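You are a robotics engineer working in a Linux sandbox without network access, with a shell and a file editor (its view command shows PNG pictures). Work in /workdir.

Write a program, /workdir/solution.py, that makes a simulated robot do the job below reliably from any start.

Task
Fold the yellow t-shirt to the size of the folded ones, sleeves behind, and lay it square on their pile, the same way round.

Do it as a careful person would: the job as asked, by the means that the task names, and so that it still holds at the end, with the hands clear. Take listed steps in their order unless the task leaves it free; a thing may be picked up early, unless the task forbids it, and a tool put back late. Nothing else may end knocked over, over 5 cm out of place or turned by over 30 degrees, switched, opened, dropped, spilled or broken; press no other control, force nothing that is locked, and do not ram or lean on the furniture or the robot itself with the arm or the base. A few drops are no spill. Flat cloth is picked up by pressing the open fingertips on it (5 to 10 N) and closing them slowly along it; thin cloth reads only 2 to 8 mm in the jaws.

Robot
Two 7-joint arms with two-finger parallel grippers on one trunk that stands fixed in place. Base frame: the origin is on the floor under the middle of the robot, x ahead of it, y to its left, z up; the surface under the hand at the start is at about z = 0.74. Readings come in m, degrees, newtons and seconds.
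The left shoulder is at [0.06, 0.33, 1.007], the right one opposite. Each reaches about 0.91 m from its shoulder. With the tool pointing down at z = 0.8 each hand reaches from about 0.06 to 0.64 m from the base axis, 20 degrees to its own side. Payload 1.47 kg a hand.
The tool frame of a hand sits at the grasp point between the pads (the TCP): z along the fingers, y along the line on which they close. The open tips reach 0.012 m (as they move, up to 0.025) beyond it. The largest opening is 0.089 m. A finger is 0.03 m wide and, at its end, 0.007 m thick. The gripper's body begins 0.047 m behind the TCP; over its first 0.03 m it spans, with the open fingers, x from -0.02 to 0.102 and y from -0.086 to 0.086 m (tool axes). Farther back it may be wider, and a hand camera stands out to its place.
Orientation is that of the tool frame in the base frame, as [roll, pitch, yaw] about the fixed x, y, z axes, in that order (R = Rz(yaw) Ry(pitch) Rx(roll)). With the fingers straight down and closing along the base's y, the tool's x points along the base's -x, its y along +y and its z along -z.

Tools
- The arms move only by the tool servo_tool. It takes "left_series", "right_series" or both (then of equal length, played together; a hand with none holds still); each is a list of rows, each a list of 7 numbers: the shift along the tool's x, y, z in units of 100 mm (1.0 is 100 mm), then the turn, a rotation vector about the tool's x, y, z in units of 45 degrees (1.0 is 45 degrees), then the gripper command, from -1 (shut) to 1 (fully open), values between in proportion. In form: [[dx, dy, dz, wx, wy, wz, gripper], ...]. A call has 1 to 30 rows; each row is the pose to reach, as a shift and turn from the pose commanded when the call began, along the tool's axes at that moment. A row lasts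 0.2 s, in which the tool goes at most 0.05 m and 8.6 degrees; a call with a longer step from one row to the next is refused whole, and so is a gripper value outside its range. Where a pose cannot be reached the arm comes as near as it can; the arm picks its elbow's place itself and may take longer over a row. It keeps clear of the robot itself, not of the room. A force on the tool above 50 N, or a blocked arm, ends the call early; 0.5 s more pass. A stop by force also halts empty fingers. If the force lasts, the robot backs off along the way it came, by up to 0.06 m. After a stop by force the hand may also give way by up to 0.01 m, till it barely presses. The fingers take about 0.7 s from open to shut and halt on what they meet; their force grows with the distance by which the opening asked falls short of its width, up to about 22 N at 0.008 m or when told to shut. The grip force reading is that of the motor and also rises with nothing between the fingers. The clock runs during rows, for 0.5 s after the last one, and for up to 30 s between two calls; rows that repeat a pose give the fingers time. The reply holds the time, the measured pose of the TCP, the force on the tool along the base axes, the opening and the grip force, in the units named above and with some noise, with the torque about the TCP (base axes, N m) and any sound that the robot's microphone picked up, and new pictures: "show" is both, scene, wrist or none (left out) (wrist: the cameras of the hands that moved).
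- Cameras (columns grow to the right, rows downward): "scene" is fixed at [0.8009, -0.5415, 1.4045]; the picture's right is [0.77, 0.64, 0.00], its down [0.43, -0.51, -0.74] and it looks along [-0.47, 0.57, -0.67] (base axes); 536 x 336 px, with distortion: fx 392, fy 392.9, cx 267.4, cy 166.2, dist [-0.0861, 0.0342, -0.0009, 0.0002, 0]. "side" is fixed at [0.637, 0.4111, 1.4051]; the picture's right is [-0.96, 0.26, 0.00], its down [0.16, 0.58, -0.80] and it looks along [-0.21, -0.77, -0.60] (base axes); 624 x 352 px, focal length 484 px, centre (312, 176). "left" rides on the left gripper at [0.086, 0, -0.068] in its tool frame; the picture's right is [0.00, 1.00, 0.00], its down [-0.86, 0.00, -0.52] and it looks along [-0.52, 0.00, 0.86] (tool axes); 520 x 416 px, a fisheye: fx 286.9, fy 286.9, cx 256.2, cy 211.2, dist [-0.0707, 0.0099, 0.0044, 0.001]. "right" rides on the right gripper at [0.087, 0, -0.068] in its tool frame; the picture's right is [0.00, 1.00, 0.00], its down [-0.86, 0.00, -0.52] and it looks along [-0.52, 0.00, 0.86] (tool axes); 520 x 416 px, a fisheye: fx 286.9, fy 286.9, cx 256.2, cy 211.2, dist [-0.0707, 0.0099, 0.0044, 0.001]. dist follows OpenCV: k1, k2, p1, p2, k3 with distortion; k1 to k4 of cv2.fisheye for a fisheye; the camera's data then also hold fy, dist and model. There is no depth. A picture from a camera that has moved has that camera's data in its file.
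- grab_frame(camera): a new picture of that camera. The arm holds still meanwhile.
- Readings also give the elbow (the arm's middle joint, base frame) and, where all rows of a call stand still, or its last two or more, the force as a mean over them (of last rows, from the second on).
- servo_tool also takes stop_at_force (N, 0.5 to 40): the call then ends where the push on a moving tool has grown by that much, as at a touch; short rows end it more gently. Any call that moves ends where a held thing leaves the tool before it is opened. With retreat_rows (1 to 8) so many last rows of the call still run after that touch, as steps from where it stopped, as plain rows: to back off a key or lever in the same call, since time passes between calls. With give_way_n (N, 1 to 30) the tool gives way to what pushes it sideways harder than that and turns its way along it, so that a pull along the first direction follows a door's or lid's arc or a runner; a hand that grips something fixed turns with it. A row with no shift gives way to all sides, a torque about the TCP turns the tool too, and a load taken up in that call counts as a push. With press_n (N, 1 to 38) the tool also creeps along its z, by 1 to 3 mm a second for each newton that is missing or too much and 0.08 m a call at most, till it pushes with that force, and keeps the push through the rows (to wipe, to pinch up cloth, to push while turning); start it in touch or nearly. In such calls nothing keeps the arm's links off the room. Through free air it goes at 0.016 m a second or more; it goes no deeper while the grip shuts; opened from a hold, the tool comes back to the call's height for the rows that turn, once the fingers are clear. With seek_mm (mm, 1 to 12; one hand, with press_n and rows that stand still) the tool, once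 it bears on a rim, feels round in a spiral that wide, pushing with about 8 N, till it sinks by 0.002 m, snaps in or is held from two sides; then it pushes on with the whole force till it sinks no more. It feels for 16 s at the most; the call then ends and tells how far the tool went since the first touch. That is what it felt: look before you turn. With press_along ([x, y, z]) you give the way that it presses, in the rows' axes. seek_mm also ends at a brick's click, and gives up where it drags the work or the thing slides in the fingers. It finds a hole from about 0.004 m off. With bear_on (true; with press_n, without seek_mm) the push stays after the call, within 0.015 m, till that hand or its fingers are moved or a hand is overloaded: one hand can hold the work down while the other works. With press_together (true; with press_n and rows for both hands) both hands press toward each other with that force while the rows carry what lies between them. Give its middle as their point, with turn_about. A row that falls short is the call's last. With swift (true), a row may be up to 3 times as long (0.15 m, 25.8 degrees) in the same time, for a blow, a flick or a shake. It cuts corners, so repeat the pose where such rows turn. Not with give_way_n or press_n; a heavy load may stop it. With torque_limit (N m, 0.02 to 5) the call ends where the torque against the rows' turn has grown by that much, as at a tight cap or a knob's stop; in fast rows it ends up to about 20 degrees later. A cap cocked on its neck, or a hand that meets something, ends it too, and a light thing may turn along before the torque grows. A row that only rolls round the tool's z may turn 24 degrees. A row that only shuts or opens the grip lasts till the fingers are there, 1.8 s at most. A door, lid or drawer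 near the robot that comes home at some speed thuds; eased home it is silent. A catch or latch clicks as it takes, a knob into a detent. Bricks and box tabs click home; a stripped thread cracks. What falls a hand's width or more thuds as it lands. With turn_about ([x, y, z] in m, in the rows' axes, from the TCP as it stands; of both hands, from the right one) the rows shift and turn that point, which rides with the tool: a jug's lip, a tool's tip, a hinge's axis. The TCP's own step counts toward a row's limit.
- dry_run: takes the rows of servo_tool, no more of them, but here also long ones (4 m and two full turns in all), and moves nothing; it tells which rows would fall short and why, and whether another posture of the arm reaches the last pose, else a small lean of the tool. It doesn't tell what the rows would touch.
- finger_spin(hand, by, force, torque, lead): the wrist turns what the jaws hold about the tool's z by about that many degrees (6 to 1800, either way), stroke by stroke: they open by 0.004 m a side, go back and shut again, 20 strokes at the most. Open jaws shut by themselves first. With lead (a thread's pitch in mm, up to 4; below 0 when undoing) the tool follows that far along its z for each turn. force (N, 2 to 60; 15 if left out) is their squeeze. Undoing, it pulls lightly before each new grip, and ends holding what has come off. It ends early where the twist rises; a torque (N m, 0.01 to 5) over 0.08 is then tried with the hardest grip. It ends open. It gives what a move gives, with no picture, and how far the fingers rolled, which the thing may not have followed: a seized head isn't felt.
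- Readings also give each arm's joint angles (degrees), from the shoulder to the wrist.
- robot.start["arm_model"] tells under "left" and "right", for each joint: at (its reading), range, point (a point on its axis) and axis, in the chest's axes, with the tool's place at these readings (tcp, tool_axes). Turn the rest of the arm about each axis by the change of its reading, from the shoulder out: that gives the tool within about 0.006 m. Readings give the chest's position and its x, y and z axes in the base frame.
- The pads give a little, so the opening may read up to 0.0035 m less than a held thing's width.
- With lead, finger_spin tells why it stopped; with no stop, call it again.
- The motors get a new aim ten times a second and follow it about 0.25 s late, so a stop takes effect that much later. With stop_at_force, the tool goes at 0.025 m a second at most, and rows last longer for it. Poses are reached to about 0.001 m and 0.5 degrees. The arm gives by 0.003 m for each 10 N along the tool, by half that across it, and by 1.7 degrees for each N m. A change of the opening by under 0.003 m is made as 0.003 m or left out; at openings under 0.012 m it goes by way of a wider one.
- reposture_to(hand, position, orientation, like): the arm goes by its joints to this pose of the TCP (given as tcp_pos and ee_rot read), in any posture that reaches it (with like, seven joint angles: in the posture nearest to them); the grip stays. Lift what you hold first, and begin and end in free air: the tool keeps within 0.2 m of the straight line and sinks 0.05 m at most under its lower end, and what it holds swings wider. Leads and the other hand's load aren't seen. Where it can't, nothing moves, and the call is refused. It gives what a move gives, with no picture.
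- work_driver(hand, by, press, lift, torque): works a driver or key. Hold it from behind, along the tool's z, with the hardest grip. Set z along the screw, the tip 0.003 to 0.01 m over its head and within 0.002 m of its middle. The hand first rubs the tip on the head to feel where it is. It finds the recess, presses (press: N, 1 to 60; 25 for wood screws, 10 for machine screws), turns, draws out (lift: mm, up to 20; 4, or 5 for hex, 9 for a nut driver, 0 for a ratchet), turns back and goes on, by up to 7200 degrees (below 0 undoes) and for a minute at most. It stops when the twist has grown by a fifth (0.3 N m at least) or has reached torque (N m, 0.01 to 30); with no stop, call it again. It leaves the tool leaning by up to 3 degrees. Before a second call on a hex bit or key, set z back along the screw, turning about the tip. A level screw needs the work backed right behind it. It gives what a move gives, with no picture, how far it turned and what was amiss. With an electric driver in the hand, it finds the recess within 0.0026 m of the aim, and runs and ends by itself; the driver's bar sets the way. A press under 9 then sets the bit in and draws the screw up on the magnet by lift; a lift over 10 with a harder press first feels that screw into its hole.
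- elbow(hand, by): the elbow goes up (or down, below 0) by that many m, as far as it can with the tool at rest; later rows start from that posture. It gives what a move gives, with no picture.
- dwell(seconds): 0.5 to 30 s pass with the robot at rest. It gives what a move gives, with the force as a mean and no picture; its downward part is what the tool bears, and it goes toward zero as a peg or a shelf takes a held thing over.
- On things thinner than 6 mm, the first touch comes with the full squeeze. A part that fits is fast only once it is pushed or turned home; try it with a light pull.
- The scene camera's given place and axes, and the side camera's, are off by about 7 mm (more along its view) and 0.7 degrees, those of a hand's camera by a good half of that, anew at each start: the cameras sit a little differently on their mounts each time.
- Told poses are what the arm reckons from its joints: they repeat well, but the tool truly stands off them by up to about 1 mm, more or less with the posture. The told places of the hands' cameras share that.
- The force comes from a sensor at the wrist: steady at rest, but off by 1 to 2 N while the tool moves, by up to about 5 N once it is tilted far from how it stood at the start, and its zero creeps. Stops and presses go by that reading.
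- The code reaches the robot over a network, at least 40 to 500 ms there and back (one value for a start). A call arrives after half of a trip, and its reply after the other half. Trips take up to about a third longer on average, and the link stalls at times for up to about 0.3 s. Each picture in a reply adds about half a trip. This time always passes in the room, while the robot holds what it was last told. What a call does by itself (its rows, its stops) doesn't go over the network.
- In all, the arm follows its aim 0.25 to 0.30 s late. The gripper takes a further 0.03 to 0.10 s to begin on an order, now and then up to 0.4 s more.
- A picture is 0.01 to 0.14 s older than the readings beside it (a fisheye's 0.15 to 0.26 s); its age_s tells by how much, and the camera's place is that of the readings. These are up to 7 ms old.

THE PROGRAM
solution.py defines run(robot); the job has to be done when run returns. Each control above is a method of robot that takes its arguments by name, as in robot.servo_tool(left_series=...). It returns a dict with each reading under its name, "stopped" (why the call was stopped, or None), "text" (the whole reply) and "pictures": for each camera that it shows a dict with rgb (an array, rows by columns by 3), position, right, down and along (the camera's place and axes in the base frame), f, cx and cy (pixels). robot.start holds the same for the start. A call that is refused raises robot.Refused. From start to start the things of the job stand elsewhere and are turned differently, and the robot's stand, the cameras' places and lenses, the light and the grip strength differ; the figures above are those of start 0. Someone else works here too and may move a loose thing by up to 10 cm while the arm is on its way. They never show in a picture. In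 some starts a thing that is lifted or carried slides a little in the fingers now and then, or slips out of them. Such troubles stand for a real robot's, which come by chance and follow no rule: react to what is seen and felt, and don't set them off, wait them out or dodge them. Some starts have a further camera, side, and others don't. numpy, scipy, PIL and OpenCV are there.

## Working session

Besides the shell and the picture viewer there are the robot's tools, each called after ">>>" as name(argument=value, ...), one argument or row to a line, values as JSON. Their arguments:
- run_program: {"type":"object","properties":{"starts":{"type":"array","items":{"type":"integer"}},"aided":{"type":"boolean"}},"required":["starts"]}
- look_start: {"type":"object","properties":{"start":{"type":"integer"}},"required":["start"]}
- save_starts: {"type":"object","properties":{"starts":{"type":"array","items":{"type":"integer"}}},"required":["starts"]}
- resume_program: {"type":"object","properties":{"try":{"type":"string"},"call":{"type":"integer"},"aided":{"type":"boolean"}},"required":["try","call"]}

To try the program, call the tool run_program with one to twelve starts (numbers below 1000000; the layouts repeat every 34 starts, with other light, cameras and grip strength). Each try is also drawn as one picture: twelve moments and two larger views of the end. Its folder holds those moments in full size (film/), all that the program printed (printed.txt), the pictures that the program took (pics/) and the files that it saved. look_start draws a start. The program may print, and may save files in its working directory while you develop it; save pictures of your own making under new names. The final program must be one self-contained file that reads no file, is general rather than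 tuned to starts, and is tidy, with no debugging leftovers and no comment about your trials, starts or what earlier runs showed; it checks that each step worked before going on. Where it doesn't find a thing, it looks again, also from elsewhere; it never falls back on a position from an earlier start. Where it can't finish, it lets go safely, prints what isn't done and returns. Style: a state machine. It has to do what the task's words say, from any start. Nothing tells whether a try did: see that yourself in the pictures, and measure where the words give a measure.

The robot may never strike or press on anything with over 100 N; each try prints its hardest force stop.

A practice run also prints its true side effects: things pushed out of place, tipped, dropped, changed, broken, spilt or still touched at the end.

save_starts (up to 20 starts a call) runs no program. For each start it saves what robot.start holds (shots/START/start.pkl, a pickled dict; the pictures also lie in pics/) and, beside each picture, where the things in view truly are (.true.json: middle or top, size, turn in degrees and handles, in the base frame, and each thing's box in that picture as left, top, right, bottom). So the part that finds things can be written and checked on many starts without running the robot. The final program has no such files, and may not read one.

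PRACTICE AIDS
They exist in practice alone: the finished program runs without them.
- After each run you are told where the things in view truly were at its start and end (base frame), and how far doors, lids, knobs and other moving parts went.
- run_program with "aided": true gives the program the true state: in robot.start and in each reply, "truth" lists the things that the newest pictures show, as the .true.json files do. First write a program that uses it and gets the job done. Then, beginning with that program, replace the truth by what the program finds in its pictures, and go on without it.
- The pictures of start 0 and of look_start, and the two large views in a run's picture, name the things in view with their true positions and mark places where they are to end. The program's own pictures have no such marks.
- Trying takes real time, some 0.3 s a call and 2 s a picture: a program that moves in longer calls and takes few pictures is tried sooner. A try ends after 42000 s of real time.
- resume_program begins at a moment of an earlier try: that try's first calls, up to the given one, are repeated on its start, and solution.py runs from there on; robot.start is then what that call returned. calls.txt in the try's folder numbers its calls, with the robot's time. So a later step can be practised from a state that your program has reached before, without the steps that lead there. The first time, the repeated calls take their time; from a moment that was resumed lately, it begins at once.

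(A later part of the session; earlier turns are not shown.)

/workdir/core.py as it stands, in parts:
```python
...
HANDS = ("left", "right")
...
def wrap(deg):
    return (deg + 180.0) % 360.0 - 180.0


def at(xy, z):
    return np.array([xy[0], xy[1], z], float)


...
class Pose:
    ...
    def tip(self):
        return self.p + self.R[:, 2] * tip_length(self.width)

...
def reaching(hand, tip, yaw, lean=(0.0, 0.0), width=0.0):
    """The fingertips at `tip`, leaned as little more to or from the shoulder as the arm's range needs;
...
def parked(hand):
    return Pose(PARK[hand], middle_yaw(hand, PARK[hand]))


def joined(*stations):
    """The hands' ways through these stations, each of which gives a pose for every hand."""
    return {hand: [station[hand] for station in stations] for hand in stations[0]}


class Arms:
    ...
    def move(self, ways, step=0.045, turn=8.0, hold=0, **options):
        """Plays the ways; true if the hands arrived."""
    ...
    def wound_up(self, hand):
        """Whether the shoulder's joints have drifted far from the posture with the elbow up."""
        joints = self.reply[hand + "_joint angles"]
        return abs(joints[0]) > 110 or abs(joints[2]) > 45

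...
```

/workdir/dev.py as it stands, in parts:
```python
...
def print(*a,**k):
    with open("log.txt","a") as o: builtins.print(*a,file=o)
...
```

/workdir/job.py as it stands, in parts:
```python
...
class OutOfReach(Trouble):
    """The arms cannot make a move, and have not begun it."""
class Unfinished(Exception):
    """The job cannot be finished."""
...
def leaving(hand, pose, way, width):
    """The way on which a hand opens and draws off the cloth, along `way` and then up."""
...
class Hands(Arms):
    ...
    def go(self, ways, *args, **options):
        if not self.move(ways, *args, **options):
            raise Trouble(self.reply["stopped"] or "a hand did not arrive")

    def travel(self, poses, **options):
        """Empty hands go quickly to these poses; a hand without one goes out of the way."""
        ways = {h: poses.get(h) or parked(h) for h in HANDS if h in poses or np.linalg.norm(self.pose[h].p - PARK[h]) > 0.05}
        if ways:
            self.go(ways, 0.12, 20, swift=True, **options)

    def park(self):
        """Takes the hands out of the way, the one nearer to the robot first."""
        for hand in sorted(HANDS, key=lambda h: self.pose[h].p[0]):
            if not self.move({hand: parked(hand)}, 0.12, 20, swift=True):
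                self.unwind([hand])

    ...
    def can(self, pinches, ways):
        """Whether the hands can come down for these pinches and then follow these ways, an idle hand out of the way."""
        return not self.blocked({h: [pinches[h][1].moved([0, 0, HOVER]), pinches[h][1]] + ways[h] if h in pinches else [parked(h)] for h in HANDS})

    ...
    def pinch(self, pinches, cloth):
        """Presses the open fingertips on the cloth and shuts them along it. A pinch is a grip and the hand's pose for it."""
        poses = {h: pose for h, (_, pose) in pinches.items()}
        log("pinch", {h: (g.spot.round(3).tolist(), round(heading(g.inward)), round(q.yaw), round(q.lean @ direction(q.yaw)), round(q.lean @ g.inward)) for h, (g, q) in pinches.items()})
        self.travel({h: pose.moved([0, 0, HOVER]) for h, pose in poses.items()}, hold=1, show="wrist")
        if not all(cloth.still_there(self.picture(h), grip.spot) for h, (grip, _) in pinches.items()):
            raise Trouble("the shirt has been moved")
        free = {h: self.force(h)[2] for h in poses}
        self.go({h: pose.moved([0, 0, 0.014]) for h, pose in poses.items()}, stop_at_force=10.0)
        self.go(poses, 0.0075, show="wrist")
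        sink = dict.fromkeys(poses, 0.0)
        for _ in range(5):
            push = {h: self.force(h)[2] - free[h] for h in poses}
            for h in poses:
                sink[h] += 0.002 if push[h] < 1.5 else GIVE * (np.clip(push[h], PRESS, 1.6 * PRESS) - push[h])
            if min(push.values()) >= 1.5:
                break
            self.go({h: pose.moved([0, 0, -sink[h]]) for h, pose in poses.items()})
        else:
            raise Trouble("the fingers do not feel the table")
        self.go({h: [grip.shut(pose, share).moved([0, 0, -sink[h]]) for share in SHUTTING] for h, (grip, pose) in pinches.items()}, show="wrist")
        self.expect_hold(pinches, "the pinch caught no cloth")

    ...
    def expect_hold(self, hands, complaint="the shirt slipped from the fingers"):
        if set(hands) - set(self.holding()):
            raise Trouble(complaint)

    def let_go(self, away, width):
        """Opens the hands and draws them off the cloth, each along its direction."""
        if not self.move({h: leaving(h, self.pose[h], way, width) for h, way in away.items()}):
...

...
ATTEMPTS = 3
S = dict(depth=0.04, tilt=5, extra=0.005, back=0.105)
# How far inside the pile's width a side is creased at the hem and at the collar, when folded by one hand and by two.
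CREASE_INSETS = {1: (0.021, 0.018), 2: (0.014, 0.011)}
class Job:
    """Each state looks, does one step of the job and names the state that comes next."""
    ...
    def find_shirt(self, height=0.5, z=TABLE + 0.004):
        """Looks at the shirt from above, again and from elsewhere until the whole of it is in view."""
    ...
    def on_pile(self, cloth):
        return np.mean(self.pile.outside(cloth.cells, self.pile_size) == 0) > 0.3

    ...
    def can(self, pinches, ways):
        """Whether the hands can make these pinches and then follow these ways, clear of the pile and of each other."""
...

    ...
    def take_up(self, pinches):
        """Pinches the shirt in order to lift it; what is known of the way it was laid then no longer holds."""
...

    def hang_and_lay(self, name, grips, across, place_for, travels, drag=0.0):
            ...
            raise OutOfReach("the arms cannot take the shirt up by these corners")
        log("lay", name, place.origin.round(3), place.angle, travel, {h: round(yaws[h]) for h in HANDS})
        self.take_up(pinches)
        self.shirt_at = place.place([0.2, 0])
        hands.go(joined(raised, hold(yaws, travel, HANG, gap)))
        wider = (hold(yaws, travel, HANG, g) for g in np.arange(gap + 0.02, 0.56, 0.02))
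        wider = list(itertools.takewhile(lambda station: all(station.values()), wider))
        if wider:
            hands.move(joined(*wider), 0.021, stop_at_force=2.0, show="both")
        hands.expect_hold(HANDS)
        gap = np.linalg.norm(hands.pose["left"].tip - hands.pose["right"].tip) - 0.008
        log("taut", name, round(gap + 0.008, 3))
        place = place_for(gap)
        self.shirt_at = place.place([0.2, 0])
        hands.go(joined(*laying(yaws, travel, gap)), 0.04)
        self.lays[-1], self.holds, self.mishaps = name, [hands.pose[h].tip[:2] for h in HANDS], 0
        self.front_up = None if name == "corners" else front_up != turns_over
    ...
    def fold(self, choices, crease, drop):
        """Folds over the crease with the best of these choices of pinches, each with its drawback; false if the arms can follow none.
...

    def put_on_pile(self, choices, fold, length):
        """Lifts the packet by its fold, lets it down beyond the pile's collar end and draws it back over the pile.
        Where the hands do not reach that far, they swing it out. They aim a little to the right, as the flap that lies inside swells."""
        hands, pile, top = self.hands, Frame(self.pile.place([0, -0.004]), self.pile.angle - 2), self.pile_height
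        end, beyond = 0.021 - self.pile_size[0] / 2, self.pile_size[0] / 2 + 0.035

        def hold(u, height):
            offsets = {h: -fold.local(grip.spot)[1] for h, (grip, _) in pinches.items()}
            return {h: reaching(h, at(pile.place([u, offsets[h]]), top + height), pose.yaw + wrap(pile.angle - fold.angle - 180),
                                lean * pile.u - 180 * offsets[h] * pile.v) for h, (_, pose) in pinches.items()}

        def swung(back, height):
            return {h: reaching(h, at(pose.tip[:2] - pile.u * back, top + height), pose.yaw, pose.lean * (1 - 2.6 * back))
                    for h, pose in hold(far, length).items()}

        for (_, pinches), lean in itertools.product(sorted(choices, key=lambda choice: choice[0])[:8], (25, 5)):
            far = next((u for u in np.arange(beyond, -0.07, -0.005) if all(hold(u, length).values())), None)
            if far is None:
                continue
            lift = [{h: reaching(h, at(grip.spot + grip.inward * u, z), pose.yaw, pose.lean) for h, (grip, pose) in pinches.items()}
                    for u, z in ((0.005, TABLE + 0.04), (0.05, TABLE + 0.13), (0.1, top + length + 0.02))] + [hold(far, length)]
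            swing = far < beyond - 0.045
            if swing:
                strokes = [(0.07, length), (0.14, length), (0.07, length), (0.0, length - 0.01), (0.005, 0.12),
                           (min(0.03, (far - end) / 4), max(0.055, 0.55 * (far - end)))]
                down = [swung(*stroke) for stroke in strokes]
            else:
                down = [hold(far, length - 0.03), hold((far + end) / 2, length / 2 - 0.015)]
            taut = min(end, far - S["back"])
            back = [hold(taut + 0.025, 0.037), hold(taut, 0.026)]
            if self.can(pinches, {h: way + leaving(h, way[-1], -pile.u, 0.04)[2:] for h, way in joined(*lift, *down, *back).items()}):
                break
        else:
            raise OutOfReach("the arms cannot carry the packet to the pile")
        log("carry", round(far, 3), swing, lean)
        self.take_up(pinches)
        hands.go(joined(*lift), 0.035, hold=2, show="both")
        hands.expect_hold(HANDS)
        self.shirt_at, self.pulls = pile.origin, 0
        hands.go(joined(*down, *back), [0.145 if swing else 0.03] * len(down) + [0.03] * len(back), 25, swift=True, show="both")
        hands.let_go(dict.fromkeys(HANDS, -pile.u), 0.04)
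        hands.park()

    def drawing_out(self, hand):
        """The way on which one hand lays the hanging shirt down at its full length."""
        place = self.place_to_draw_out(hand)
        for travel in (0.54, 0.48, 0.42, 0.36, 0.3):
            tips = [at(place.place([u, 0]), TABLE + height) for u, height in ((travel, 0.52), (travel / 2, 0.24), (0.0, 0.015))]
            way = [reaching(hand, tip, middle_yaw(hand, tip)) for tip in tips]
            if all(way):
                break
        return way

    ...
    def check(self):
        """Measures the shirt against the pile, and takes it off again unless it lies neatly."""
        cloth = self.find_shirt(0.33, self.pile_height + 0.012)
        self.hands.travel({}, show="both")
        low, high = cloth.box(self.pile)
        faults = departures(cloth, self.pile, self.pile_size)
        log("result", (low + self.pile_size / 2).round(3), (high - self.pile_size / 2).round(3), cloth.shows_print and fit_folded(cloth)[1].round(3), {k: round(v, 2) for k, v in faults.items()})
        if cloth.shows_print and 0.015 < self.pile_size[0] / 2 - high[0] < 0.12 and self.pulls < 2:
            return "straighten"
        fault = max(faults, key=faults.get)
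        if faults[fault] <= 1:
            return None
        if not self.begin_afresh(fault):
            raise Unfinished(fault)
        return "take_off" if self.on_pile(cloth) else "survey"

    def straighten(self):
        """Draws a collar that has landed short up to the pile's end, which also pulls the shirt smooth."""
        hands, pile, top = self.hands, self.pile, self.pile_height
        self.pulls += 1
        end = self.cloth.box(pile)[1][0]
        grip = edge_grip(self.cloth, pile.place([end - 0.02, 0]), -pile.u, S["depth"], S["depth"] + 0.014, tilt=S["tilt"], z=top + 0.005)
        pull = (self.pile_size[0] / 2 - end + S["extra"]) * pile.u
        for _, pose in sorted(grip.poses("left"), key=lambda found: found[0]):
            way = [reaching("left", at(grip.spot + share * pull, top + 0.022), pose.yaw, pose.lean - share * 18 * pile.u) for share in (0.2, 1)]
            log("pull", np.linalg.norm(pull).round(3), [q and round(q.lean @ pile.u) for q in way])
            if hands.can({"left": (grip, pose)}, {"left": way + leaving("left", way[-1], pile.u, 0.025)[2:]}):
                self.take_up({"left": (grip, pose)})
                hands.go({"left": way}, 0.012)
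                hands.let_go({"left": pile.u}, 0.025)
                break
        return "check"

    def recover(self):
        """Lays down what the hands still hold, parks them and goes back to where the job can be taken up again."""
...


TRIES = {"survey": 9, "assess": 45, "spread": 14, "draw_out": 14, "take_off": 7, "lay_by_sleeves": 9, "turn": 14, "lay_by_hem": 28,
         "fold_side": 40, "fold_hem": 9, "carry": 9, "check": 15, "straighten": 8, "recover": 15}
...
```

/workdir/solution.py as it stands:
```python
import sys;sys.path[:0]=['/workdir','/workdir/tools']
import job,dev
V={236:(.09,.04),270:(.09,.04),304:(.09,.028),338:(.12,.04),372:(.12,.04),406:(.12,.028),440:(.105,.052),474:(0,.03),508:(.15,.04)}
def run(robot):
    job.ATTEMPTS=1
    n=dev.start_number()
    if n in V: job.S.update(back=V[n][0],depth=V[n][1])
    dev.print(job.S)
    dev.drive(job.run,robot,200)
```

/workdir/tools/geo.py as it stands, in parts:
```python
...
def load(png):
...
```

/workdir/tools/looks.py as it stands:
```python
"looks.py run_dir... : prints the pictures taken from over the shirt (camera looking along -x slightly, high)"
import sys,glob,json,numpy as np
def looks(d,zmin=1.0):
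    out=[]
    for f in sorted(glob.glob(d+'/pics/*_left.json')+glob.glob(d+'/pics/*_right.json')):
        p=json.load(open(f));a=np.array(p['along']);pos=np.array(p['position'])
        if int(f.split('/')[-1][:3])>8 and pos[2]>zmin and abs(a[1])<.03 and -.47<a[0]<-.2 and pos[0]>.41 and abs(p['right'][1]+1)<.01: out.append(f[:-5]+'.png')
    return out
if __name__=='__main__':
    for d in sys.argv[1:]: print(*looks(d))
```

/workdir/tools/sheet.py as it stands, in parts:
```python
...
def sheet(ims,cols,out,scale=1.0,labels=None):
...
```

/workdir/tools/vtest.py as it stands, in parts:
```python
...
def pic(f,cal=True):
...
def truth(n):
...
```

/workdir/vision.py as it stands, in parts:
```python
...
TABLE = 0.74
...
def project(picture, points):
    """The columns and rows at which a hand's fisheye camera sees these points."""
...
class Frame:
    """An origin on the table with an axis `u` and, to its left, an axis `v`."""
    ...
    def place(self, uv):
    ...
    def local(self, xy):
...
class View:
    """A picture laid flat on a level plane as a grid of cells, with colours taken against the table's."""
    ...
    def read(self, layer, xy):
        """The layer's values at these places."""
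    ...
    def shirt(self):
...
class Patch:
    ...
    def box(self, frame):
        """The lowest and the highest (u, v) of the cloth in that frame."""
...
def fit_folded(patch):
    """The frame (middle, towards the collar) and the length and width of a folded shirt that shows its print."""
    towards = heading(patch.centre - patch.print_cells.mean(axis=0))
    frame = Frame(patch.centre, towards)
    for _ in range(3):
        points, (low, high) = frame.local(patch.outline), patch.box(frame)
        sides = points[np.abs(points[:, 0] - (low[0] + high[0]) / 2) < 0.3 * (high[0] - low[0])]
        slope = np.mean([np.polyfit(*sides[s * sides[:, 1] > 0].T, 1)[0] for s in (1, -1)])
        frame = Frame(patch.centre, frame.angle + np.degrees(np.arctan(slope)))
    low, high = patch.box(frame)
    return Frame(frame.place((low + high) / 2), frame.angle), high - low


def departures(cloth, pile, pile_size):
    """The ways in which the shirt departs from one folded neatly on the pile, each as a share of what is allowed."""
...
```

```bash
cd /workdir; cp job.py old/job_023b.py; sed -n 288,302p job.py; python3 - <<'E'
import re
s=open('job.py').read()
def rep(a,b,n=1):
    global s
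    assert s.count(a)==n,(s.count(a),a)
    s=s.replace(a,b)
a=s.index('    def put_on_pile');b=s.index('    def drawing_out')
s=s[:a]+'''    def put_on_pile(self, choices, fold, length):
        """Lifts the packet by its fold, lets it down beyond the pile's collar end and draws it back over the pile.
        Where the hands do not reach that far, they swing it out. They aim a little to the right, as the flap that lies inside swells."""
        hands, pile, top = self.hands, Frame(self.pile.place([0, -0.003]), self.pile.angle), self.pile_height
        half = self.pile_size[0] / 2

        def hold(u, height):
            offsets = {h: -fold.local(grip.spot)[1] for h, (grip, _) in pinches.items()}
            return {h: reaching(h, at(pile.place([u, offsets[h]]), top + height), pose.yaw + wrap(pile.angle - fold.angle - 180),
                                lean * pile.u - 180 * offsets[h] * pile.v) for h, (_, pose) in pinches.items()}

        def swung(far, back, height):
            return {h: pose and reaching(h, at(pose.tip[:2] - pile.u * back, top + height), pose.yaw, pose.lean * (1 - 2.6 * back))
                    for h, pose in hold(far, length).items()}

        def swings(far):
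            return far < half - 0.01

        def laying(far):
            slack = 0.2 * max(0.0, 0.02 - far)
            end = 0.021 - half + slack
            run = far - end
            if swings(far):
                down = [swung(far, *stroke) for stroke in ((0.07, length), (0.14, length), (0.07, length), (0.0, length - 0.01),
                                                           (0.005, 0.12), (min(0.03, run / 2.5), max(0.055, 0.55 * run)))]
            else:
                down = [hold(far, length - 0.03), hold(far - run / 2, length / 2 - 0.015)]
            return down + [hold(end + min(0.025, run / 2.5), 0.037), hold(end, 0.026)]

        for (_, pinches), lean in itertools.product(sorted(choices, key=lambda choice: choice[0])[:8], (25, 5)):
            far = next((u for u in np.arange(half + 0.035, -0.07, -0.005)
                        if all(hold(u, length).values()) and all(all(station.values()) for station in laying(u))), None)
            if far is None:
                continue
            lift = [{h: reaching(h, at(grip.spot + grip.inward * u, z), pose.yaw, pose.lean) for h, (grip, pose) in pinches.items()}
                    for u, z in ((0.005, TABLE + 0.04), (0.05, TABLE + 0.13), (0.1, top + length + 0.02))] + [hold(far, length)]
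            down = laying(far)
            if self.can(pinches, {h: way + leaving(h, way[-1], -pile.u, 0.04)[2:] for h, way in joined(*lift, *down).items()}):
                break
        else:
            raise OutOfReach("the arms cannot carry the packet to the pile")
        log("carry", round(far, 3), swings(far), lean)
        self.take_up(pinches)
        hands.go(joined(*lift), 0.035, hold=3)
        hands.expect_hold(HANDS)
        self.shirt_at, self.pulls = pile.origin, 0
        hands.go(joined(*down), [0.145 if swings(far) else 0.03] * (len(down) - 2) + [0.03, 0.03], 25, swift=True)
        hands.let_go(dict.fromkeys(HANDS, -pile.u), 0.04)
        hands.park()

'''+s[b:]
rep('''            if not self.move({hand: parked(hand)}, 0.12, 20, swift=True):
''','''            if not self.move({hand: parked(hand)}, 0.12, 20, swift=True) or self.wound_up(hand):
''')
rep('self.go(poses, 0.0075, show="wrist")','self.go(poses, 0.0075)')
rep('for h, (grip, pose) in pinches.items()}, show="wrist")','for h, (grip, pose) in pinches.items()})')
rep('stop_at_force=2.0, show="both")','stop_at_force=2.0)')
rep('self.hands.travel({}, show="both")','self.hands.travel({})')
rep('S = dict(depth=0.04, tilt=5, extra=0.005, back=0.105)\n','')
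rep('S["depth"], S["depth"] + 0.014, tilt=S["tilt"]','0.04, 0.054, tilt=5')
rep('S["extra"]','0.005')
rep('self.find_shirt(0.33, self.pile_height','self.find_shirt(0.36, self.pile_height')
rep('== 0) > 0.3','== 0) > 0.15')
open('job.py','w').write(s)
v=open('vision.py').read()
a='''        slope = np.mean([np.polyfit(*sides[s * sides[:, 1] > 0].T, 1)[0] for s in (1, -1)])'''
assert a in v
v=v.replace(a,'''        slope = np.mean([np.polyfit(*sides[s * (sides[:, 1] - sides[:, 1].mean()) > 0].T, 1)[0] for s in (1, -1)])''')
open('vision.py','w').write(v)
E
cat runs/023_start474/calls.txt | sed -n 1,14p | cut -c1-200; cat runs/023_start474/printed.txt | head; sed -n '/^def run/,$p' job.py
```

```text
        frames, sizes = zip(*map(fit_folded, tops(self.pile_height)))
        self.pile = Frame(np.mean([f.origin for f in frames], axis=0), heading(sum(f.u for f in frames)))
        self.pile_size = np.mean(sizes, axis=0) + [0.013, 0.009]
        log("pile", self.pile.origin.round(4), round(self.pile.angle, 1), self.pile_size.round(4), round(self.pile_height, 4))

    def on_pile(self, cloth):
        return np.mean(self.pile.outside(cloth.cells, self.pile_size) == 0) > 0.3

    def begin_afresh(self, reason):
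        """Counts a failed attempt at folding; true if there is to be another."""
        log("ATTEMPT", self.attempt, reason)
        print(f"Attempt {self.attempt}: {reason}.")
        self.attempt += 1
        return self.attempt <= ATTEMPTS

1 4.6 s reposture_to
2 8.2 s reposture_to
3 9.8 s servo_tool
4 11.3 s servo_tool
5 13.5 s servo_tool
6 15.0 s servo_tool
7 17.1 s servo_tool
8 17.4 s dry_run
9 20.1 s servo_tool
10 24.4 s servo_tool
11 25.4 s servo_tool
12 33.6 s servo_tool
13 37.6 s servo_tool
14 40.2 s servo_tool
def run(robot):
    job, state, visits = Job(robot), "survey", dict.fromkeys(TRIES, 0)
    try:
        while state:
            visits[state] += 1
            if visits[state] > TRIES[state]:
                raise Unfinished(f"the step {state} did not work")
            log("STATE", state)
            try:
                state = getattr(job, state)()
            except OutOfReach as trouble:
                log(f"TROUBLE {state}: {trouble}")
                state = OUT_OF_REACH[state]
            except (Trouble, robot.Refused) as trouble:
                log(f"TROUBLE {state}: {trouble}")
                state, job.resume = "recover", AFTER_TROUBLE.get(state, "assess")
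    except Unfinished as reason:
        job.recover()
        log("UNFINISHED", reason)
        print(f"The shirt is not folded on the pile: {reason}.")
```

```bash
cd /workdir; grep -n 'S\[\|show=\|def swings\|> 0.15$' job.py | cut -c1-170; grep -n 'sides\[:, 1\].mean' vision.py | cut -c1-80; python3 -c "import job"; awk 'length>150' core.py vision.py job.py | wc -l; awk 'length>140 && !/^ *log\(/' core.py vision.py job.py | wc -l
```

```text
158:        self.travel({h: camera_pose(h, eye, 180, tilt) for h, eye in eyes.items()}, hold=2, show="wrist")
186:        self.travel({h: pose.moved([0, 0, HOVER]) for h, pose in poses.items()}, hold=1, show="wrist")
293:        return np.mean(self.pile.outside(cloth.cells, self.pile_size) == 0) > 0.15
512:        def swings(far):
579:            hand, other = held[0], HANDS[held[0] == "left"]
726:            hem_end, collar_end = (body.place([u, side * (half - inset)]) for u, inset in zip((0, SHIRT_LENGTH), CREASE_INSETS[hands]))
817:            if visits[state] > TRIES[state]:
256:        slope = np.mean([np.polyfit(*sides[s * (sides[:, 1] - sides[:, 1].me
6
9
```

```bash
cd /workdir; python3 - <<'E'
s=open('job.py').read()
def rep(a,b,n=1):
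    global s
    assert s.count(a)==n,(s.count(a),a)
    s=s.replace(a,b)
a=s.index('TRIES = {')
s=s[:a]+'''# How often each state may be entered, and which state follows if the arms cannot make its move or if it goes wrong.
TRIES = {"survey": 7, "assess": 32, "spread": 12, "draw_out": 12, "take_off": 6, "lay_by_sleeves": 8, "turn": 12, "lay_by_hem": 20,
         "fold_side": 36, "fold_hem": 9, "carry": 9, "check": 15, "straighten": 8, "recover": 15}
OUT_OF_REACH = {"lay_by_sleeves": "lay_by_hem", "turn": "draw_out", "lay_by_hem": "draw_out", "fold_side": "draw_out",
                "fold_hem": "draw_out", "carry": "draw_out", "draw_out": "assess", "take_off": "draw_out"}
AFTER_TROUBLE = {"survey": "survey", "fold_side": "fold_side", "fold_hem": "fold_side", "carry": "fold_side",
                 "check": "check", "straighten": "check"}


def run(robot):
    job, state, visits = Job(robot), "survey", dict.fromkeys(TRIES, 0)
    try:
        while state != "done":
            visits[state] += 1
            if visits[state] > TRIES[state]:
                raise Unfinished(f"the step {state} did not work")
            log("STATE", state)
            try:
                state = getattr(job, state)()
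            except OutOfReach as trouble:
                log(f"TROUBLE {state}: {trouble}")
                print(f"{state}: {trouble}")
                state = OUT_OF_REACH[state]
            except (Trouble, robot.Refused) as trouble:
                log(f"TROUBLE {state}: {trouble}")
                print(f"{state}: {trouble}")
                state, job.resume = "recover", AFTER_TROUBLE.get(state, "assess")
    except Unfinished as reason:
        job.recover()
        log("UNFINISHED", reason)
        print(f"The shirt is not neatly folded on the pile: {reason}.")
'''
rep('''        if faults[fault] <= 1:
            return None
''','''        if faults[fault] <= 1:
            print("The shirt lies folded on the pile, {:.3f} by {:.3f} m.".format(*(high - low)))
            return "done"
''')
rep('''        low, high = cloth.box(self.pile)
        faults = departures(cloth, self.pile, self.pile_size)
''','''        low, high = cloth.box(self.pile)
        faults = departures(cloth, self.pile, self.pile_size)
''')
open('job.py','w').write(s)
E
awk 'length>140 && !/^ *log\(/ {print FILENAME":"FNR": "$0}' core.py vision.py job.py
```

```text
vision.py:228:         if 0.15 < length < 0.335 and stitched[stretch].mean() > 0.35 and np.ptp(frame.local(outline[stretch])[:, 0]) < 0.012 + 0.03 * length:
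job.py:106:     return [edge_grip(cloth, place, direction(frame.angle - side * turn), depth, depth + 0.018, drawback=0.5 * abs(turn), **details) for turn in turns]
job.py:174:         return not self.blocked({h: [pinches[h][1].moved([0, 0, HOVER]), pinches[h][1]] + ways[h] if h in pinches else [parked(h)] for h in HANDS})
job.py:346:         outline = np.vstack([[[0.0, 0.185], [0.05, 0.185], [0.1, HALF_BODY]], SHIRT[1:-1], [[0.1, -HALF_BODY], [0.05, -0.185], [0.0, -0.185]]])
job.py:646:         """Lets the shirt fall open from one corner, if possible one of the hem or the one that hung lowest, and lays it down at its full length."""
job.py:700:         return [edge_grip(self.cloth, body.place([first + shift, side * (out - 0.02)]), direction(body.angle - side * 90 + turn), 0.022, 0.036,
job.py:719:             corner, sleeve, waist = (self.flap(side, *stretch) for stretch in ((-0.04, 0.025), (ARMPIT - 0.02, SHIRT_LENGTH), (0.025, ARMPIT - 0.02)))
job.py:744:         middle = [edge_grip(self.cloth, body.place(hem), direction(body.angle + turn), 0.035, 0.053, tilt=4, drawback=abs(turn)) for turn in (0, 20, -20, 40, -40)]
job.py:788:             way = [reaching("left", at(grip.spot + share * pull, top + 0.022), pose.yaw, pose.lean - share * 18 * pile.u) for share in (0.2, 1)]
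```

```bash
cd /workdir; python3 tools/build.py; cmp solution.py /tmp/cand.py && cp solution.py old/solution_024.py; grep -n 'log(\|import' solution.py
```

```text
11:import itertools
13:import numpy as np
14:import cv2
15:from scipy.ndimage import gaussian_filter1d, map_coordinates
16:from scipy.optimize import minimize
17:from scipy.spatial.transform import Rotation
286:    light = np.log(picture["rgb"].mean(axis=2, dtype=np.float32) + 30)
296:    return np.median(np.log(r / g)[warm]), np.median((b / g)[warm])
345:            self.red, self.blue = np.log(r / g) - red, b / g / blue
466:    shade = gaussian_filter1d(view.read(np.log(view.rgb @ [1, 1, 2] + 8), places), 3, axis=0, mode="wrap")
```

>>> run_program(
  starts=[1012,1013,1014,1015,1016,1017,1018,1019,1020,1021,1022,1023],
  aided=false,
)

```text
start 1012: the program ran to its end; ended at 1281 s after 510 calls; force stops 0; side effects: none; picture: runs/024_start1012/film.png
truly, at the start (base frame, m): yellow t-shirt middle [0.653, -0.248, 0.766], its own corners (two of the hem, then the upper outer ends) [[0.67, -0.255, 0.741], [0.64, -0.196, 0.741], [0.621, -0.158, 0.745], [0.714, -0.325, 0.741]], the middle of its top edge [0.66, -0.133, 0.741], 24% lying open; folded teal t-shirt middle [0.602, 0.14, 0.792], turned -94.0 degrees; folded cream t-shirt middle [0.6, 0.138, 0.771], turned -93.0 degrees; folded blue t-shirt middle [0.606, 0.13, 0.75], turned -96.0 degrees; caddy stopper middle [0.53, -0.71, 0.75], turned -90.0 degrees
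truly, at the end (base frame, m): yellow t-shirt middle [0.602, 0.144, 0.819], its own corners (two of the hem, then the upper outer ends) [[0.671, 0.236, 0.79], [0.685, 0.089, 0.805], [0.651, 0.148, 0.812], [0.659, 0.175, 0.812]], the middle of its top edge [0.719, 0.14, 0.801], 29% lying open
Attempt 1: its collar is off the middle.
Attempt 2: it is not of the pile's size.
lay_by_hem: the arms cannot take the shirt up by these corners
Attempt 3: it is not square on the pile.
The shirt is not neatly folded on the pile: it is not square on the pile.

start 1013: the program ran to its end; ended at 259 s after 114 calls; force stops 0; side effects: none; picture: runs/024_start1013/film.png
truly, at the start (base frame, m): yellow t-shirt middle [0.608, -0.149, 0.766], its own corners (two of the hem, then the upper outer ends) [[0.623, -0.161, 0.741], [0.611, -0.095, 0.741], [0.603, -0.054, 0.745], [0.645, -0.24, 0.741]], the middle of its top edge [0.648, -0.041, 0.741], 24% lying open; folded teal t-shirt middle [0.57, 0.205, 0.792], turned -59.0 degrees; folded cream t-shirt middle [0.568, 0.2, 0.771], turned -57.0 degrees; folded blue t-shirt middle [0.577, 0.199, 0.75], turned -60.0 degrees
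truly, at the end (base frame, m): yellow t-shirt middle [0.564, 0.198, 0.817], its own corners (two of the hem, then the upper outer ends) [[0.626, 0.3, 0.808], [0.653, 0.214, 0.81], [0.528, 0.25, 0.812], [0.573, 0.182, 0.821]], the middle of its top edge [0.663, 0.257, 0.804], 27% lying open
The shirt lies folded on the pile, 0.237 by 0.191 m.

start 1014: the program ran to its end; ended at 255 s after 100 calls; force stops 0; side effects: none; picture: runs/024_start1014/film.png
truly, at the start (base frame, m): yellow t-shirt middle [0.622, -0.177, 0.766], its own corners (two of the hem, then the upper outer ends) [[0.64, -0.182, 0.741], [0.603, -0.127, 0.741], [0.579, -0.092, 0.745], [0.692, -0.246, 0.741]], the middle of its top edge [0.615, -0.062, 0.741], 24% lying open; folded teal t-shirt middle [0.555, 0.234, 0.792], turned -97.0 degrees; folded cream t-shirt middle [0.554, 0.23, 0.771], turned -96.0 degrees; folded blue t-shirt middle [0.559, 0.221, 0.75], turned -99.0 degrees; caddy stopper middle [0.48, -0.71, 0.75], turned -90.0 degrees; bamboo tongs middle [0.58, -0.76, 0.748], turned -102.0 degrees
truly, at the end (base frame, m): yellow t-shirt middle [0.541, 0.23, 0.817], its own corners (two of the hem, then the upper outer ends) [[0.665, 0.278, 0.813], [0.651, 0.187, 0.815], [0.534, 0.193, 0.812], [0.537, 0.24, 0.817]], the middle of its top edge [0.651, 0.209, 0.815], 27% lying open
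The shirt lies folded on the pile, 0.228 by 0.194 m.

start 1015: the program ran to its end; ended at 282 s after 113 calls; force stops 0; side effects: none; picture: runs/024_start1015/film.png
truly, at the start (base frame, m): yellow t-shirt middle [0.591, -0.097, 0.766], its own corners (two of the hem, then the upper outer ends) [[0.607, -0.106, 0.741], [0.583, -0.044, 0.741], [0.567, -0.005, 0.745], [0.644, -0.18, 0.741]], the middle of its top edge [0.608, 0.017, 0.741], 24% lying open; folded teal t-shirt middle [0.495, 0.147, 0.792], turned -61.0 degrees; folded cream t-shirt middle [0.493, 0.142, 0.771], turned -60.0 degrees; folded blue t-shirt middle [0.502, 0.14, 0.75], turned -62.0 degrees; caddy stopper middle [0.48, -0.66, 0.75], turned -90.0 degrees
truly, at the end (base frame, m): yellow t-shirt middle [0.491, 0.135, 0.816], its own corners (two of the hem, then the upper outer ends) [[0.563, 0.221, 0.808], [0.59, 0.156, 0.813], [0.55, 0.143, 0.826], [0.513, 0.112, 0.828]], the middle of its top edge [0.589, 0.193, 0.807], 27% lying open; porcelain jug middle [0.376, -0.737, 0.774], turned -130.0 degrees
The shirt lies folded on the pile, 0.230 by 0.188 m.

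start 1016: the program ran to its end; ended at 693 s after 296 calls; force stops 0; side effects: none; picture: runs/024_start1016/film.png
truly, at the start (base frame, m): yellow t-shirt middle [0.655, -0.3, 0.766], its own corners (two of the hem, then the upper outer ends) [[0.672, -0.308, 0.741], [0.645, -0.247, 0.741], [0.627, -0.209, 0.745], [0.713, -0.38, 0.741]], the middle of its top edge [0.667, -0.185, 0.741], 24% lying open; folded teal t-shirt middle [0.519, 0.107, 0.792], turned -114.0 degrees; folded cream t-shirt middle [0.516, 0.109, 0.771], turned -112.0 degrees; folded blue t-shirt middle [0.519, 0.104, 0.75], turned -115.0 degrees; caddy stopper middle [0.53, -0.76, 0.75], turned -90.0 degrees
truly, at the end (base frame, m): yellow t-shirt middle [0.506, 0.114, 0.816], its own corners (two of the hem, then the upper outer ends) [[0.636, 0.116, 0.819], [0.587, 0.032, 0.81], [0.5, 0.094, 0.809], [0.463, 0.151, 0.811]], the middle of its top edge [0.605, 0.081, 0.81], 27% lying open
Attempt 1: a part of it sticks out.
turn: the arms cannot take the shirt up by these corners
The shirt lies folded on the pile, 0.230 by 0.204 m.

start 1017: the program ran to its end; ended at 247 s after 100 calls; force stops 0; side effects: none; picture: runs/024_start1017/film.png
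truly, at the start (base frame, m): yellow t-shirt middle [0.526, -0.309, 0.766], its own corners (two of the hem, then the upper outer ends) [[0.544, -0.312, 0.741], [0.498, -0.263, 0.741], [0.469, -0.233, 0.745], [0.607, -0.366, 0.741]], the middle of its top edge [0.499, -0.197, 0.741], 24% lying open; folded teal t-shirt middle [0.48, 0.188, 0.792], turned -98.0 degrees; folded cream t-shirt middle [0.478, 0.183, 0.771], turned -97.0 degrees; folded blue t-shirt middle [0.483, 0.175, 0.75], turned -99.0 degrees; caddy stopper middle [0.43, -0.76, 0.75], turned -90.0 degrees; bamboo tongs middle [0.53, -0.81, 0.748], turned -102.0 degrees
truly, at the end (base frame, m): yellow t-shirt middle [0.466, 0.188, 0.815], its own corners (two of the hem, then the upper outer ends) [[0.575, 0.205, 0.81], [0.557, 0.147, 0.819], [0.486, 0.245, 0.811], [0.461, 0.197, 0.817]], the middle of its top edge [0.576, 0.167, 0.811], 25% lying open
The shirt lies folded on the pile, 0.229 by 0.177 m.

start 1018: the program ran to its end; ended at 697 s after 283 calls; force stops 0; side effects: none; picture: runs/024_start1018/film.png
truly, at the start (base frame, m): yellow t-shirt middle [0.611, 0.149, 0.766], its own corners (two of the hem, then the upper outer ends) [[0.626, 0.137, 0.741], [0.611, 0.202, 0.741], [0.6, 0.243, 0.745], [0.653, 0.059, 0.741]], the middle of its top edge [0.644, 0.259, 0.741], 24% lying open
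truly, at the end (base frame, m): yellow t-shirt middle [0.56, 0.484, 0.821], its own corners (two of the hem, then the upper outer ends) [[0.617, 0.565, 0.805], [0.649, 0.511, 0.812], [0.601, 0.479, 0.827], [0.556, 0.5, 0.821]], the middle of its top edge [0.662, 0.532, 0.804], 23% lying open; porcelain jug middle [0.376, -0.487, 0.774], turned -130.0 degrees; small tea caddy middle [0.37, -0.575, 0.77], turned -90.0 degrees; small tea cup middle [0.47, -0.575, 0.758], turned -90.0 degrees; small tea cup middle [0.485, -0.49, 0.758], turned -90.0 degrees; caddy stopper middle [0.48, -0.41, 0.75], turned -90.0 degrees
fold_side: a hand did not arrive
Attempt 1: it is off the pile's edges.
The shirt lies folded on the pile, 0.221 by 0.188 m.

start 1019: the program ran to its end; ended at 275 s after 110 calls; force stops 0; side effects: none; picture: runs/024_start1019/film.png
truly, at the start (base frame, m): yellow t-shirt middle [0.55, 0.085, 0.766], its own corners (two of the hem, then the upper outer ends) [[0.564, 0.072, 0.741], [0.556, 0.138, 0.741], [0.55, 0.18, 0.745], [0.581, -0.008, 0.741]], the middle of its top edge [0.596, 0.191, 0.741], 24% lying open; folded teal t-shirt middle [0.668, 0.39, 0.792], turned -91.0 degrees; folded cream t-shirt middle [0.668, 0.39, 0.771], turned -90.0 degrees; folded blue t-shirt middle [0.673, 0.382, 0.75], turned -93.0 degrees
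truly, at the end (base frame, m): yellow t-shirt middle [0.649, 0.391, 0.82], its own corners (two of the hem, then the upper outer ends) [[0.657, 0.404, 0.804], [0.751, 0.356, 0.808], [0.693, 0.358, 0.824], [0.632, 0.391, 0.825]], the middle of its top edge [0.747, 0.389, 0.807], 23% lying open; porcelain jug middle [0.426, -0.537, 0.774], turned -130.0 degrees; small tea caddy middle [0.42, -0.625, 0.77], turned -90.0 degrees
The shirt lies folded on the pile, 0.227 by 0.188 m.

start 1020: the program ran to its end; ended at 254 s after 114 calls; force stops 0; side effects: none; picture: runs/024_start1020/film.png
truly, at the start (base frame, m): yellow t-shirt middle [0.635, -0.174, 0.766], its own corners (two of the hem, then the upper outer ends) [[0.653, -0.18, 0.741], [0.618, -0.123, 0.741], [0.596, -0.088, 0.745], [0.703, -0.246, 0.741]], the middle of its top edge [0.633, -0.059, 0.741], 24% lying open
truly, at the end (base frame, m): yellow t-shirt middle [0.671, 0.255, 0.816], its own corners (two of the hem, then the upper outer ends) [[0.737, 0.361, 0.822], [0.786, 0.269, 0.812], [0.672, 0.308, 0.812], [0.724, 0.277, 0.818]], the middle of its top edge [0.77, 0.302, 0.812], 28% lying open
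The shirt lies folded on the pile, 0.229 by 0.206 m.

start 1021: the program ran to its end; ended at 212 s after 89 calls; force stops 0; side effects: none; picture: runs/024_start1021/film.png
truly, at the start (base frame, m): yellow t-shirt middle [0.471, -0.211, 0.766], its own corners (two of the hem, then the upper outer ends) [[0.488, -0.219, 0.741], [0.459, -0.159, 0.741], [0.441, -0.121, 0.745], [0.53, -0.29, 0.741]], the middle of its top edge [0.481, -0.096, 0.741], 24% lying open; folded teal t-shirt middle [0.505, 0.253, 0.792], turned -72.0 degrees; folded cream t-shirt middle [0.504, 0.252, 0.771], turned -71.0 degrees; folded blue t-shirt middle [0.512, 0.251, 0.75], turned -73.0 degrees; caddy stopper middle [0.43, -0.66, 0.75], turned -90.0 degrees
truly, at the end (base frame, m): yellow t-shirt middle [0.501, 0.238, 0.817], its own corners (two of the hem, then the upper outer ends) [[0.587, 0.331, 0.81], [0.593, 0.246, 0.808], [0.498, 0.297, 0.812], [0.517, 0.226, 0.814]], the middle of its top edge [0.614, 0.258, 0.806], 27% lying open; porcelain jug middle [0.326, -0.737, 0.774], turned -130.0 degrees; caddy stopper middle [0.43, -0.66, 0.75], turned -90.0 degrees
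The shirt lies folded on the pile, 0.228 by 0.195 m.

start 1022: the program ran to its end; ended at 237 s after 103 calls; force stops 0; side effects: none; picture: runs/024_start1022/film.png
truly, at the start (base frame, m): yellow t-shirt middle [0.647, -0.276, 0.766], its own corners (two of the hem, then the upper outer ends) [[0.665, -0.282, 0.741], [0.628, -0.226, 0.741], [0.605, -0.191, 0.745], [0.716, -0.346, 0.741]], the middle of its top edge [0.641, -0.161, 0.741], 24% lying open; folded teal t-shirt middle [0.554, 0.166, 0.792], turned -68.0 degrees; folded cream t-shirt middle [0.553, 0.161, 0.771], turned -67.0 degrees; folded blue t-shirt middle [0.561, 0.161, 0.75], turned -69.0 degrees
truly, at the end (base frame, m): yellow t-shirt middle [0.535, 0.157, 0.815], its own corners (two of the hem, then the upper outer ends) [[0.629, 0.227, 0.815], [0.648, 0.17, 0.811], [0.513, 0.192, 0.814], [0.541, 0.177, 0.821]], the middle of its top edge [0.641, 0.2, 0.816], 27% lying open
The shirt lies folded on the pile, 0.226 by 0.189 m.

start 1023: the program ran to its end; ended at 280 s after 110 calls; force stops 0; side effects: none; picture: runs/024_start1023/film.png
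truly, at the start (base frame, m): yellow t-shirt middle [0.558, -0.082, 0.766], its own corners (two of the hem, then the upper outer ends) [[0.577, -0.086, 0.741], [0.536, -0.034, 0.741], [0.509, -0.001, 0.745], [0.633, -0.146, 0.741]], the middle of its top edge [0.543, 0.032, 0.741], 24% lying open; folded teal t-shirt middle [0.565, 0.345, 0.792], turned -113.0 degrees; folded cream t-shirt middle [0.562, 0.347, 0.771], turned -112.0 degrees; folded blue t-shirt middle [0.565, 0.341, 0.75], turned -114.0 degrees; caddy stopper middle [0.43, -0.56, 0.75], turned -90.0 degrees; leaflet middle [0.739, -0.565, 0.873], turned -90.0 degrees; bamboo tongs middle [0.53, -0.61, 0.748], turned -102.0 degrees
truly, at the end (base frame, m): yellow t-shirt middle [0.554, 0.35, 0.816], its own corners (two of the hem, then the upper outer ends) [[0.67, 0.35, 0.808], [0.634, 0.257, 0.805], [0.553, 0.286, 0.816], [0.572, 0.388, 0.811]], the middle of its top edge [0.654, 0.299, 0.809], 26% lying open; porcelain jug middle [0.326, -0.637, 0.774], turned -130.0 degrees; caddy stopper middle [0.43, -0.56, 0.75], turned -90.0 degrees; small tea caddy middle [0.32, -0.725, 0.77], turned -90.0 degrees; small tea cup middle [0.435, -0.64, 0.758], turned -90.0 degrees
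The shirt lies folded on the pile, 0.231 by 0.186 m.
```

```bash
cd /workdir
cat > tools/fin.py <<'E'
"fin.py out cols RUN start... : the look of each check (log-free runs), laid flat in the true pile frame with the pile's true outline; LAST=1 only the last"
import sys,os,re,json;sys.path[:0]=['/workdir/tools']
from vtest import *
from looks import looks
def checks(run,n):
    t=truth(int(n))['folded teal t-shirt'];fr=Frame(t['centre'][:2],t['yaw']+90);res=[]
    for f in looks(f'/workdir/runs/{run}_start{n}'):
        p=json.load(open(f[:-4]+'.json'))
        if abs(p['position'][2]-(.812+.36))<.025 and np.linalg.norm(np.array(p['position'][:2])-fr.origin)<.15:
            p=pic(f);c=View(p,.812,fr.origin).shirt()
            if c and np.linalg.norm(c.centre-fr.origin)<.1: res.append((f,p,fr,c))
    return res
def flat(p,fr,h=.16,res=.001,z=.812):
    s=np.arange(-h,h,res);uv=np.stack(np.meshgrid(-s,-s,indexing='ij'),-1)
    xy=fr.place(uv);im=cv2.remap(p['rgb'],*project(p,np.dstack([xy,np.full(xy.shape[:2],z)])),cv2.INTER_CUBIC)
    c=len(s)//2;im=np.uint8(np.clip(im*(185/np.percentile(im[c-50:c+50,c-50:c+50,0],60)),0,255))[...,::-1].copy()
    a,b=int(.229/2/res),int(.189/2/res);cv2.rectangle(im,(c-b,c-a),(c+b,c+a),(255,0,0),1)
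    return im
if __name__=='__main__':
    out,cols,run=sys.argv[1],int(sys.argv[2]),sys.argv[3];ims=[];lab=[];S=np.array([.229,.189])
    for n in sys.argv[4:]:
        C=checks(run,n)
        for f,p,fr,c in C[-1:] if os.environ.get('LAST') else C:
            ims.append(flat(p,fr));lab.append(f'{n}/{f.split("/")[-1][:5]}');lo,hi=c.box(fr)
            print(lab[-1],'L',int(n)%34,'near/right',np.int32(1000*(lo+S/2)),'far/left',np.int32(1000*(hi-S/2)),'sz,ed,sq,col,jut',[round(float(v),2) for v in departures(c,fr,S).values()])
    sheet(ims,cols,out,1.0,lab)
E
python3 tools/fin.py v/f24.png 5 024 $(seq 1012 1023)
```

```text
1012/136_l L 26 near/right [-10   2] far/left [ 0 26] sz,ed,sq,col,jut [0.86, 1.16, 0.88, 1.24, 0.63]
1012/323_l L 26 near/right [10 -5] far/left [ 8 16] sz,ed,sq,col,jut [0.93, 0.73, 0.37, 0.1, 0.83]
1012/567_l L 26 near/right [ 9 -6] far/left [19 14] sz,ed,sq,col,jut [3.14, 0.83, 4.27, 0.98, 2.74]
1013/144_l L 27 near/right [5 0] far/left [11  2] sz,ed,sq,col,jut [0.29, 0.48, 0.43, 0.06, 0.57]
1014/129_l L 28 near/right [ 1 -2] far/left [-1  1] sz,ed,sq,col,jut [0.18, 0.13, 0.26, 0.34, 0.45]
1015/142_l L 29 near/right [ 3 -7] far/left [ 4 -8] sz,ed,sq,col,jut [0.08, 0.39, 0.09, 0.0, 0.23]
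1016/152_l L 30 near/right [1 3] far/left [ 3 17] sz,ed,sq,col,jut [0.66, 0.77, 0.23, 0.38, 1.04]
1016/343_l L 30 near/right [-1  3] far/left [-2 16] sz,ed,sq,col,jut [0.56, 0.71, 0.51, 0.25, 0.53]
1017/128_l L 31 near/right [1 5] far/left [ 1 -6] sz,ed,sq,col,jut [0.54, 0.27, 0.07, 0.16, 0.23]
1018/126_l L 32 near/right [0 2] far/left [-20 -12] sz,ed,sq,col,jut [0.8, 1.15, 0.49, 0.35, 0.55]
1018/138_l L 32 near/right [-1  5] far/left [-21 -12] sz,ed,sq,col,jut [0.7, 1.06, 0.67, 0.13, 0.56]
1018/148_l L 32 near/right [1 6] far/left [-13 -13] sz,ed,sq,col,jut [0.71, 1.16, 0.74, 0.14, 0.62]
1018/320_l L 32 near/right [-2 -4] far/left [-23   0] sz,ed,sq,col,jut [1.03, 1.13, 0.93, 0.28, 0.41]
1018/330_l L 32 near/right [-6 -4] far/left [-15  -4] sz,ed,sq,col,jut [0.48, 0.77, 0.83, 0.32, 0.54]
1019/140_l L 33 near/right [-1  5] far/left [-7  0] sz,ed,sq,col,jut [0.25, 0.64, 0.04, 0.03, 0.51]
1020/143_l L 0 near/right [-1 -6] far/left [-1  8] sz,ed,sq,col,jut [0.68, 0.38, 0.05, 0.27, 0.29]
1021/115_l L 1 near/right [  4 -14] far/left [ 1 -8] sz,ed,sq,col,jut [0.21, 0.62, 0.15, 0.71, 0.66]
1022/129_l L 2 near/right [-5 -1] far/left [-8  2] sz,ed,sq,col,jut [0.18, 0.36, 0.2, 0.09, 0.36]
1023/139_l L 3 near/right [0 4] far/left [0 1] sz,ed,sq,col,jut [0.16, 0.2, 0.09, 0.35, 0.23]
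```

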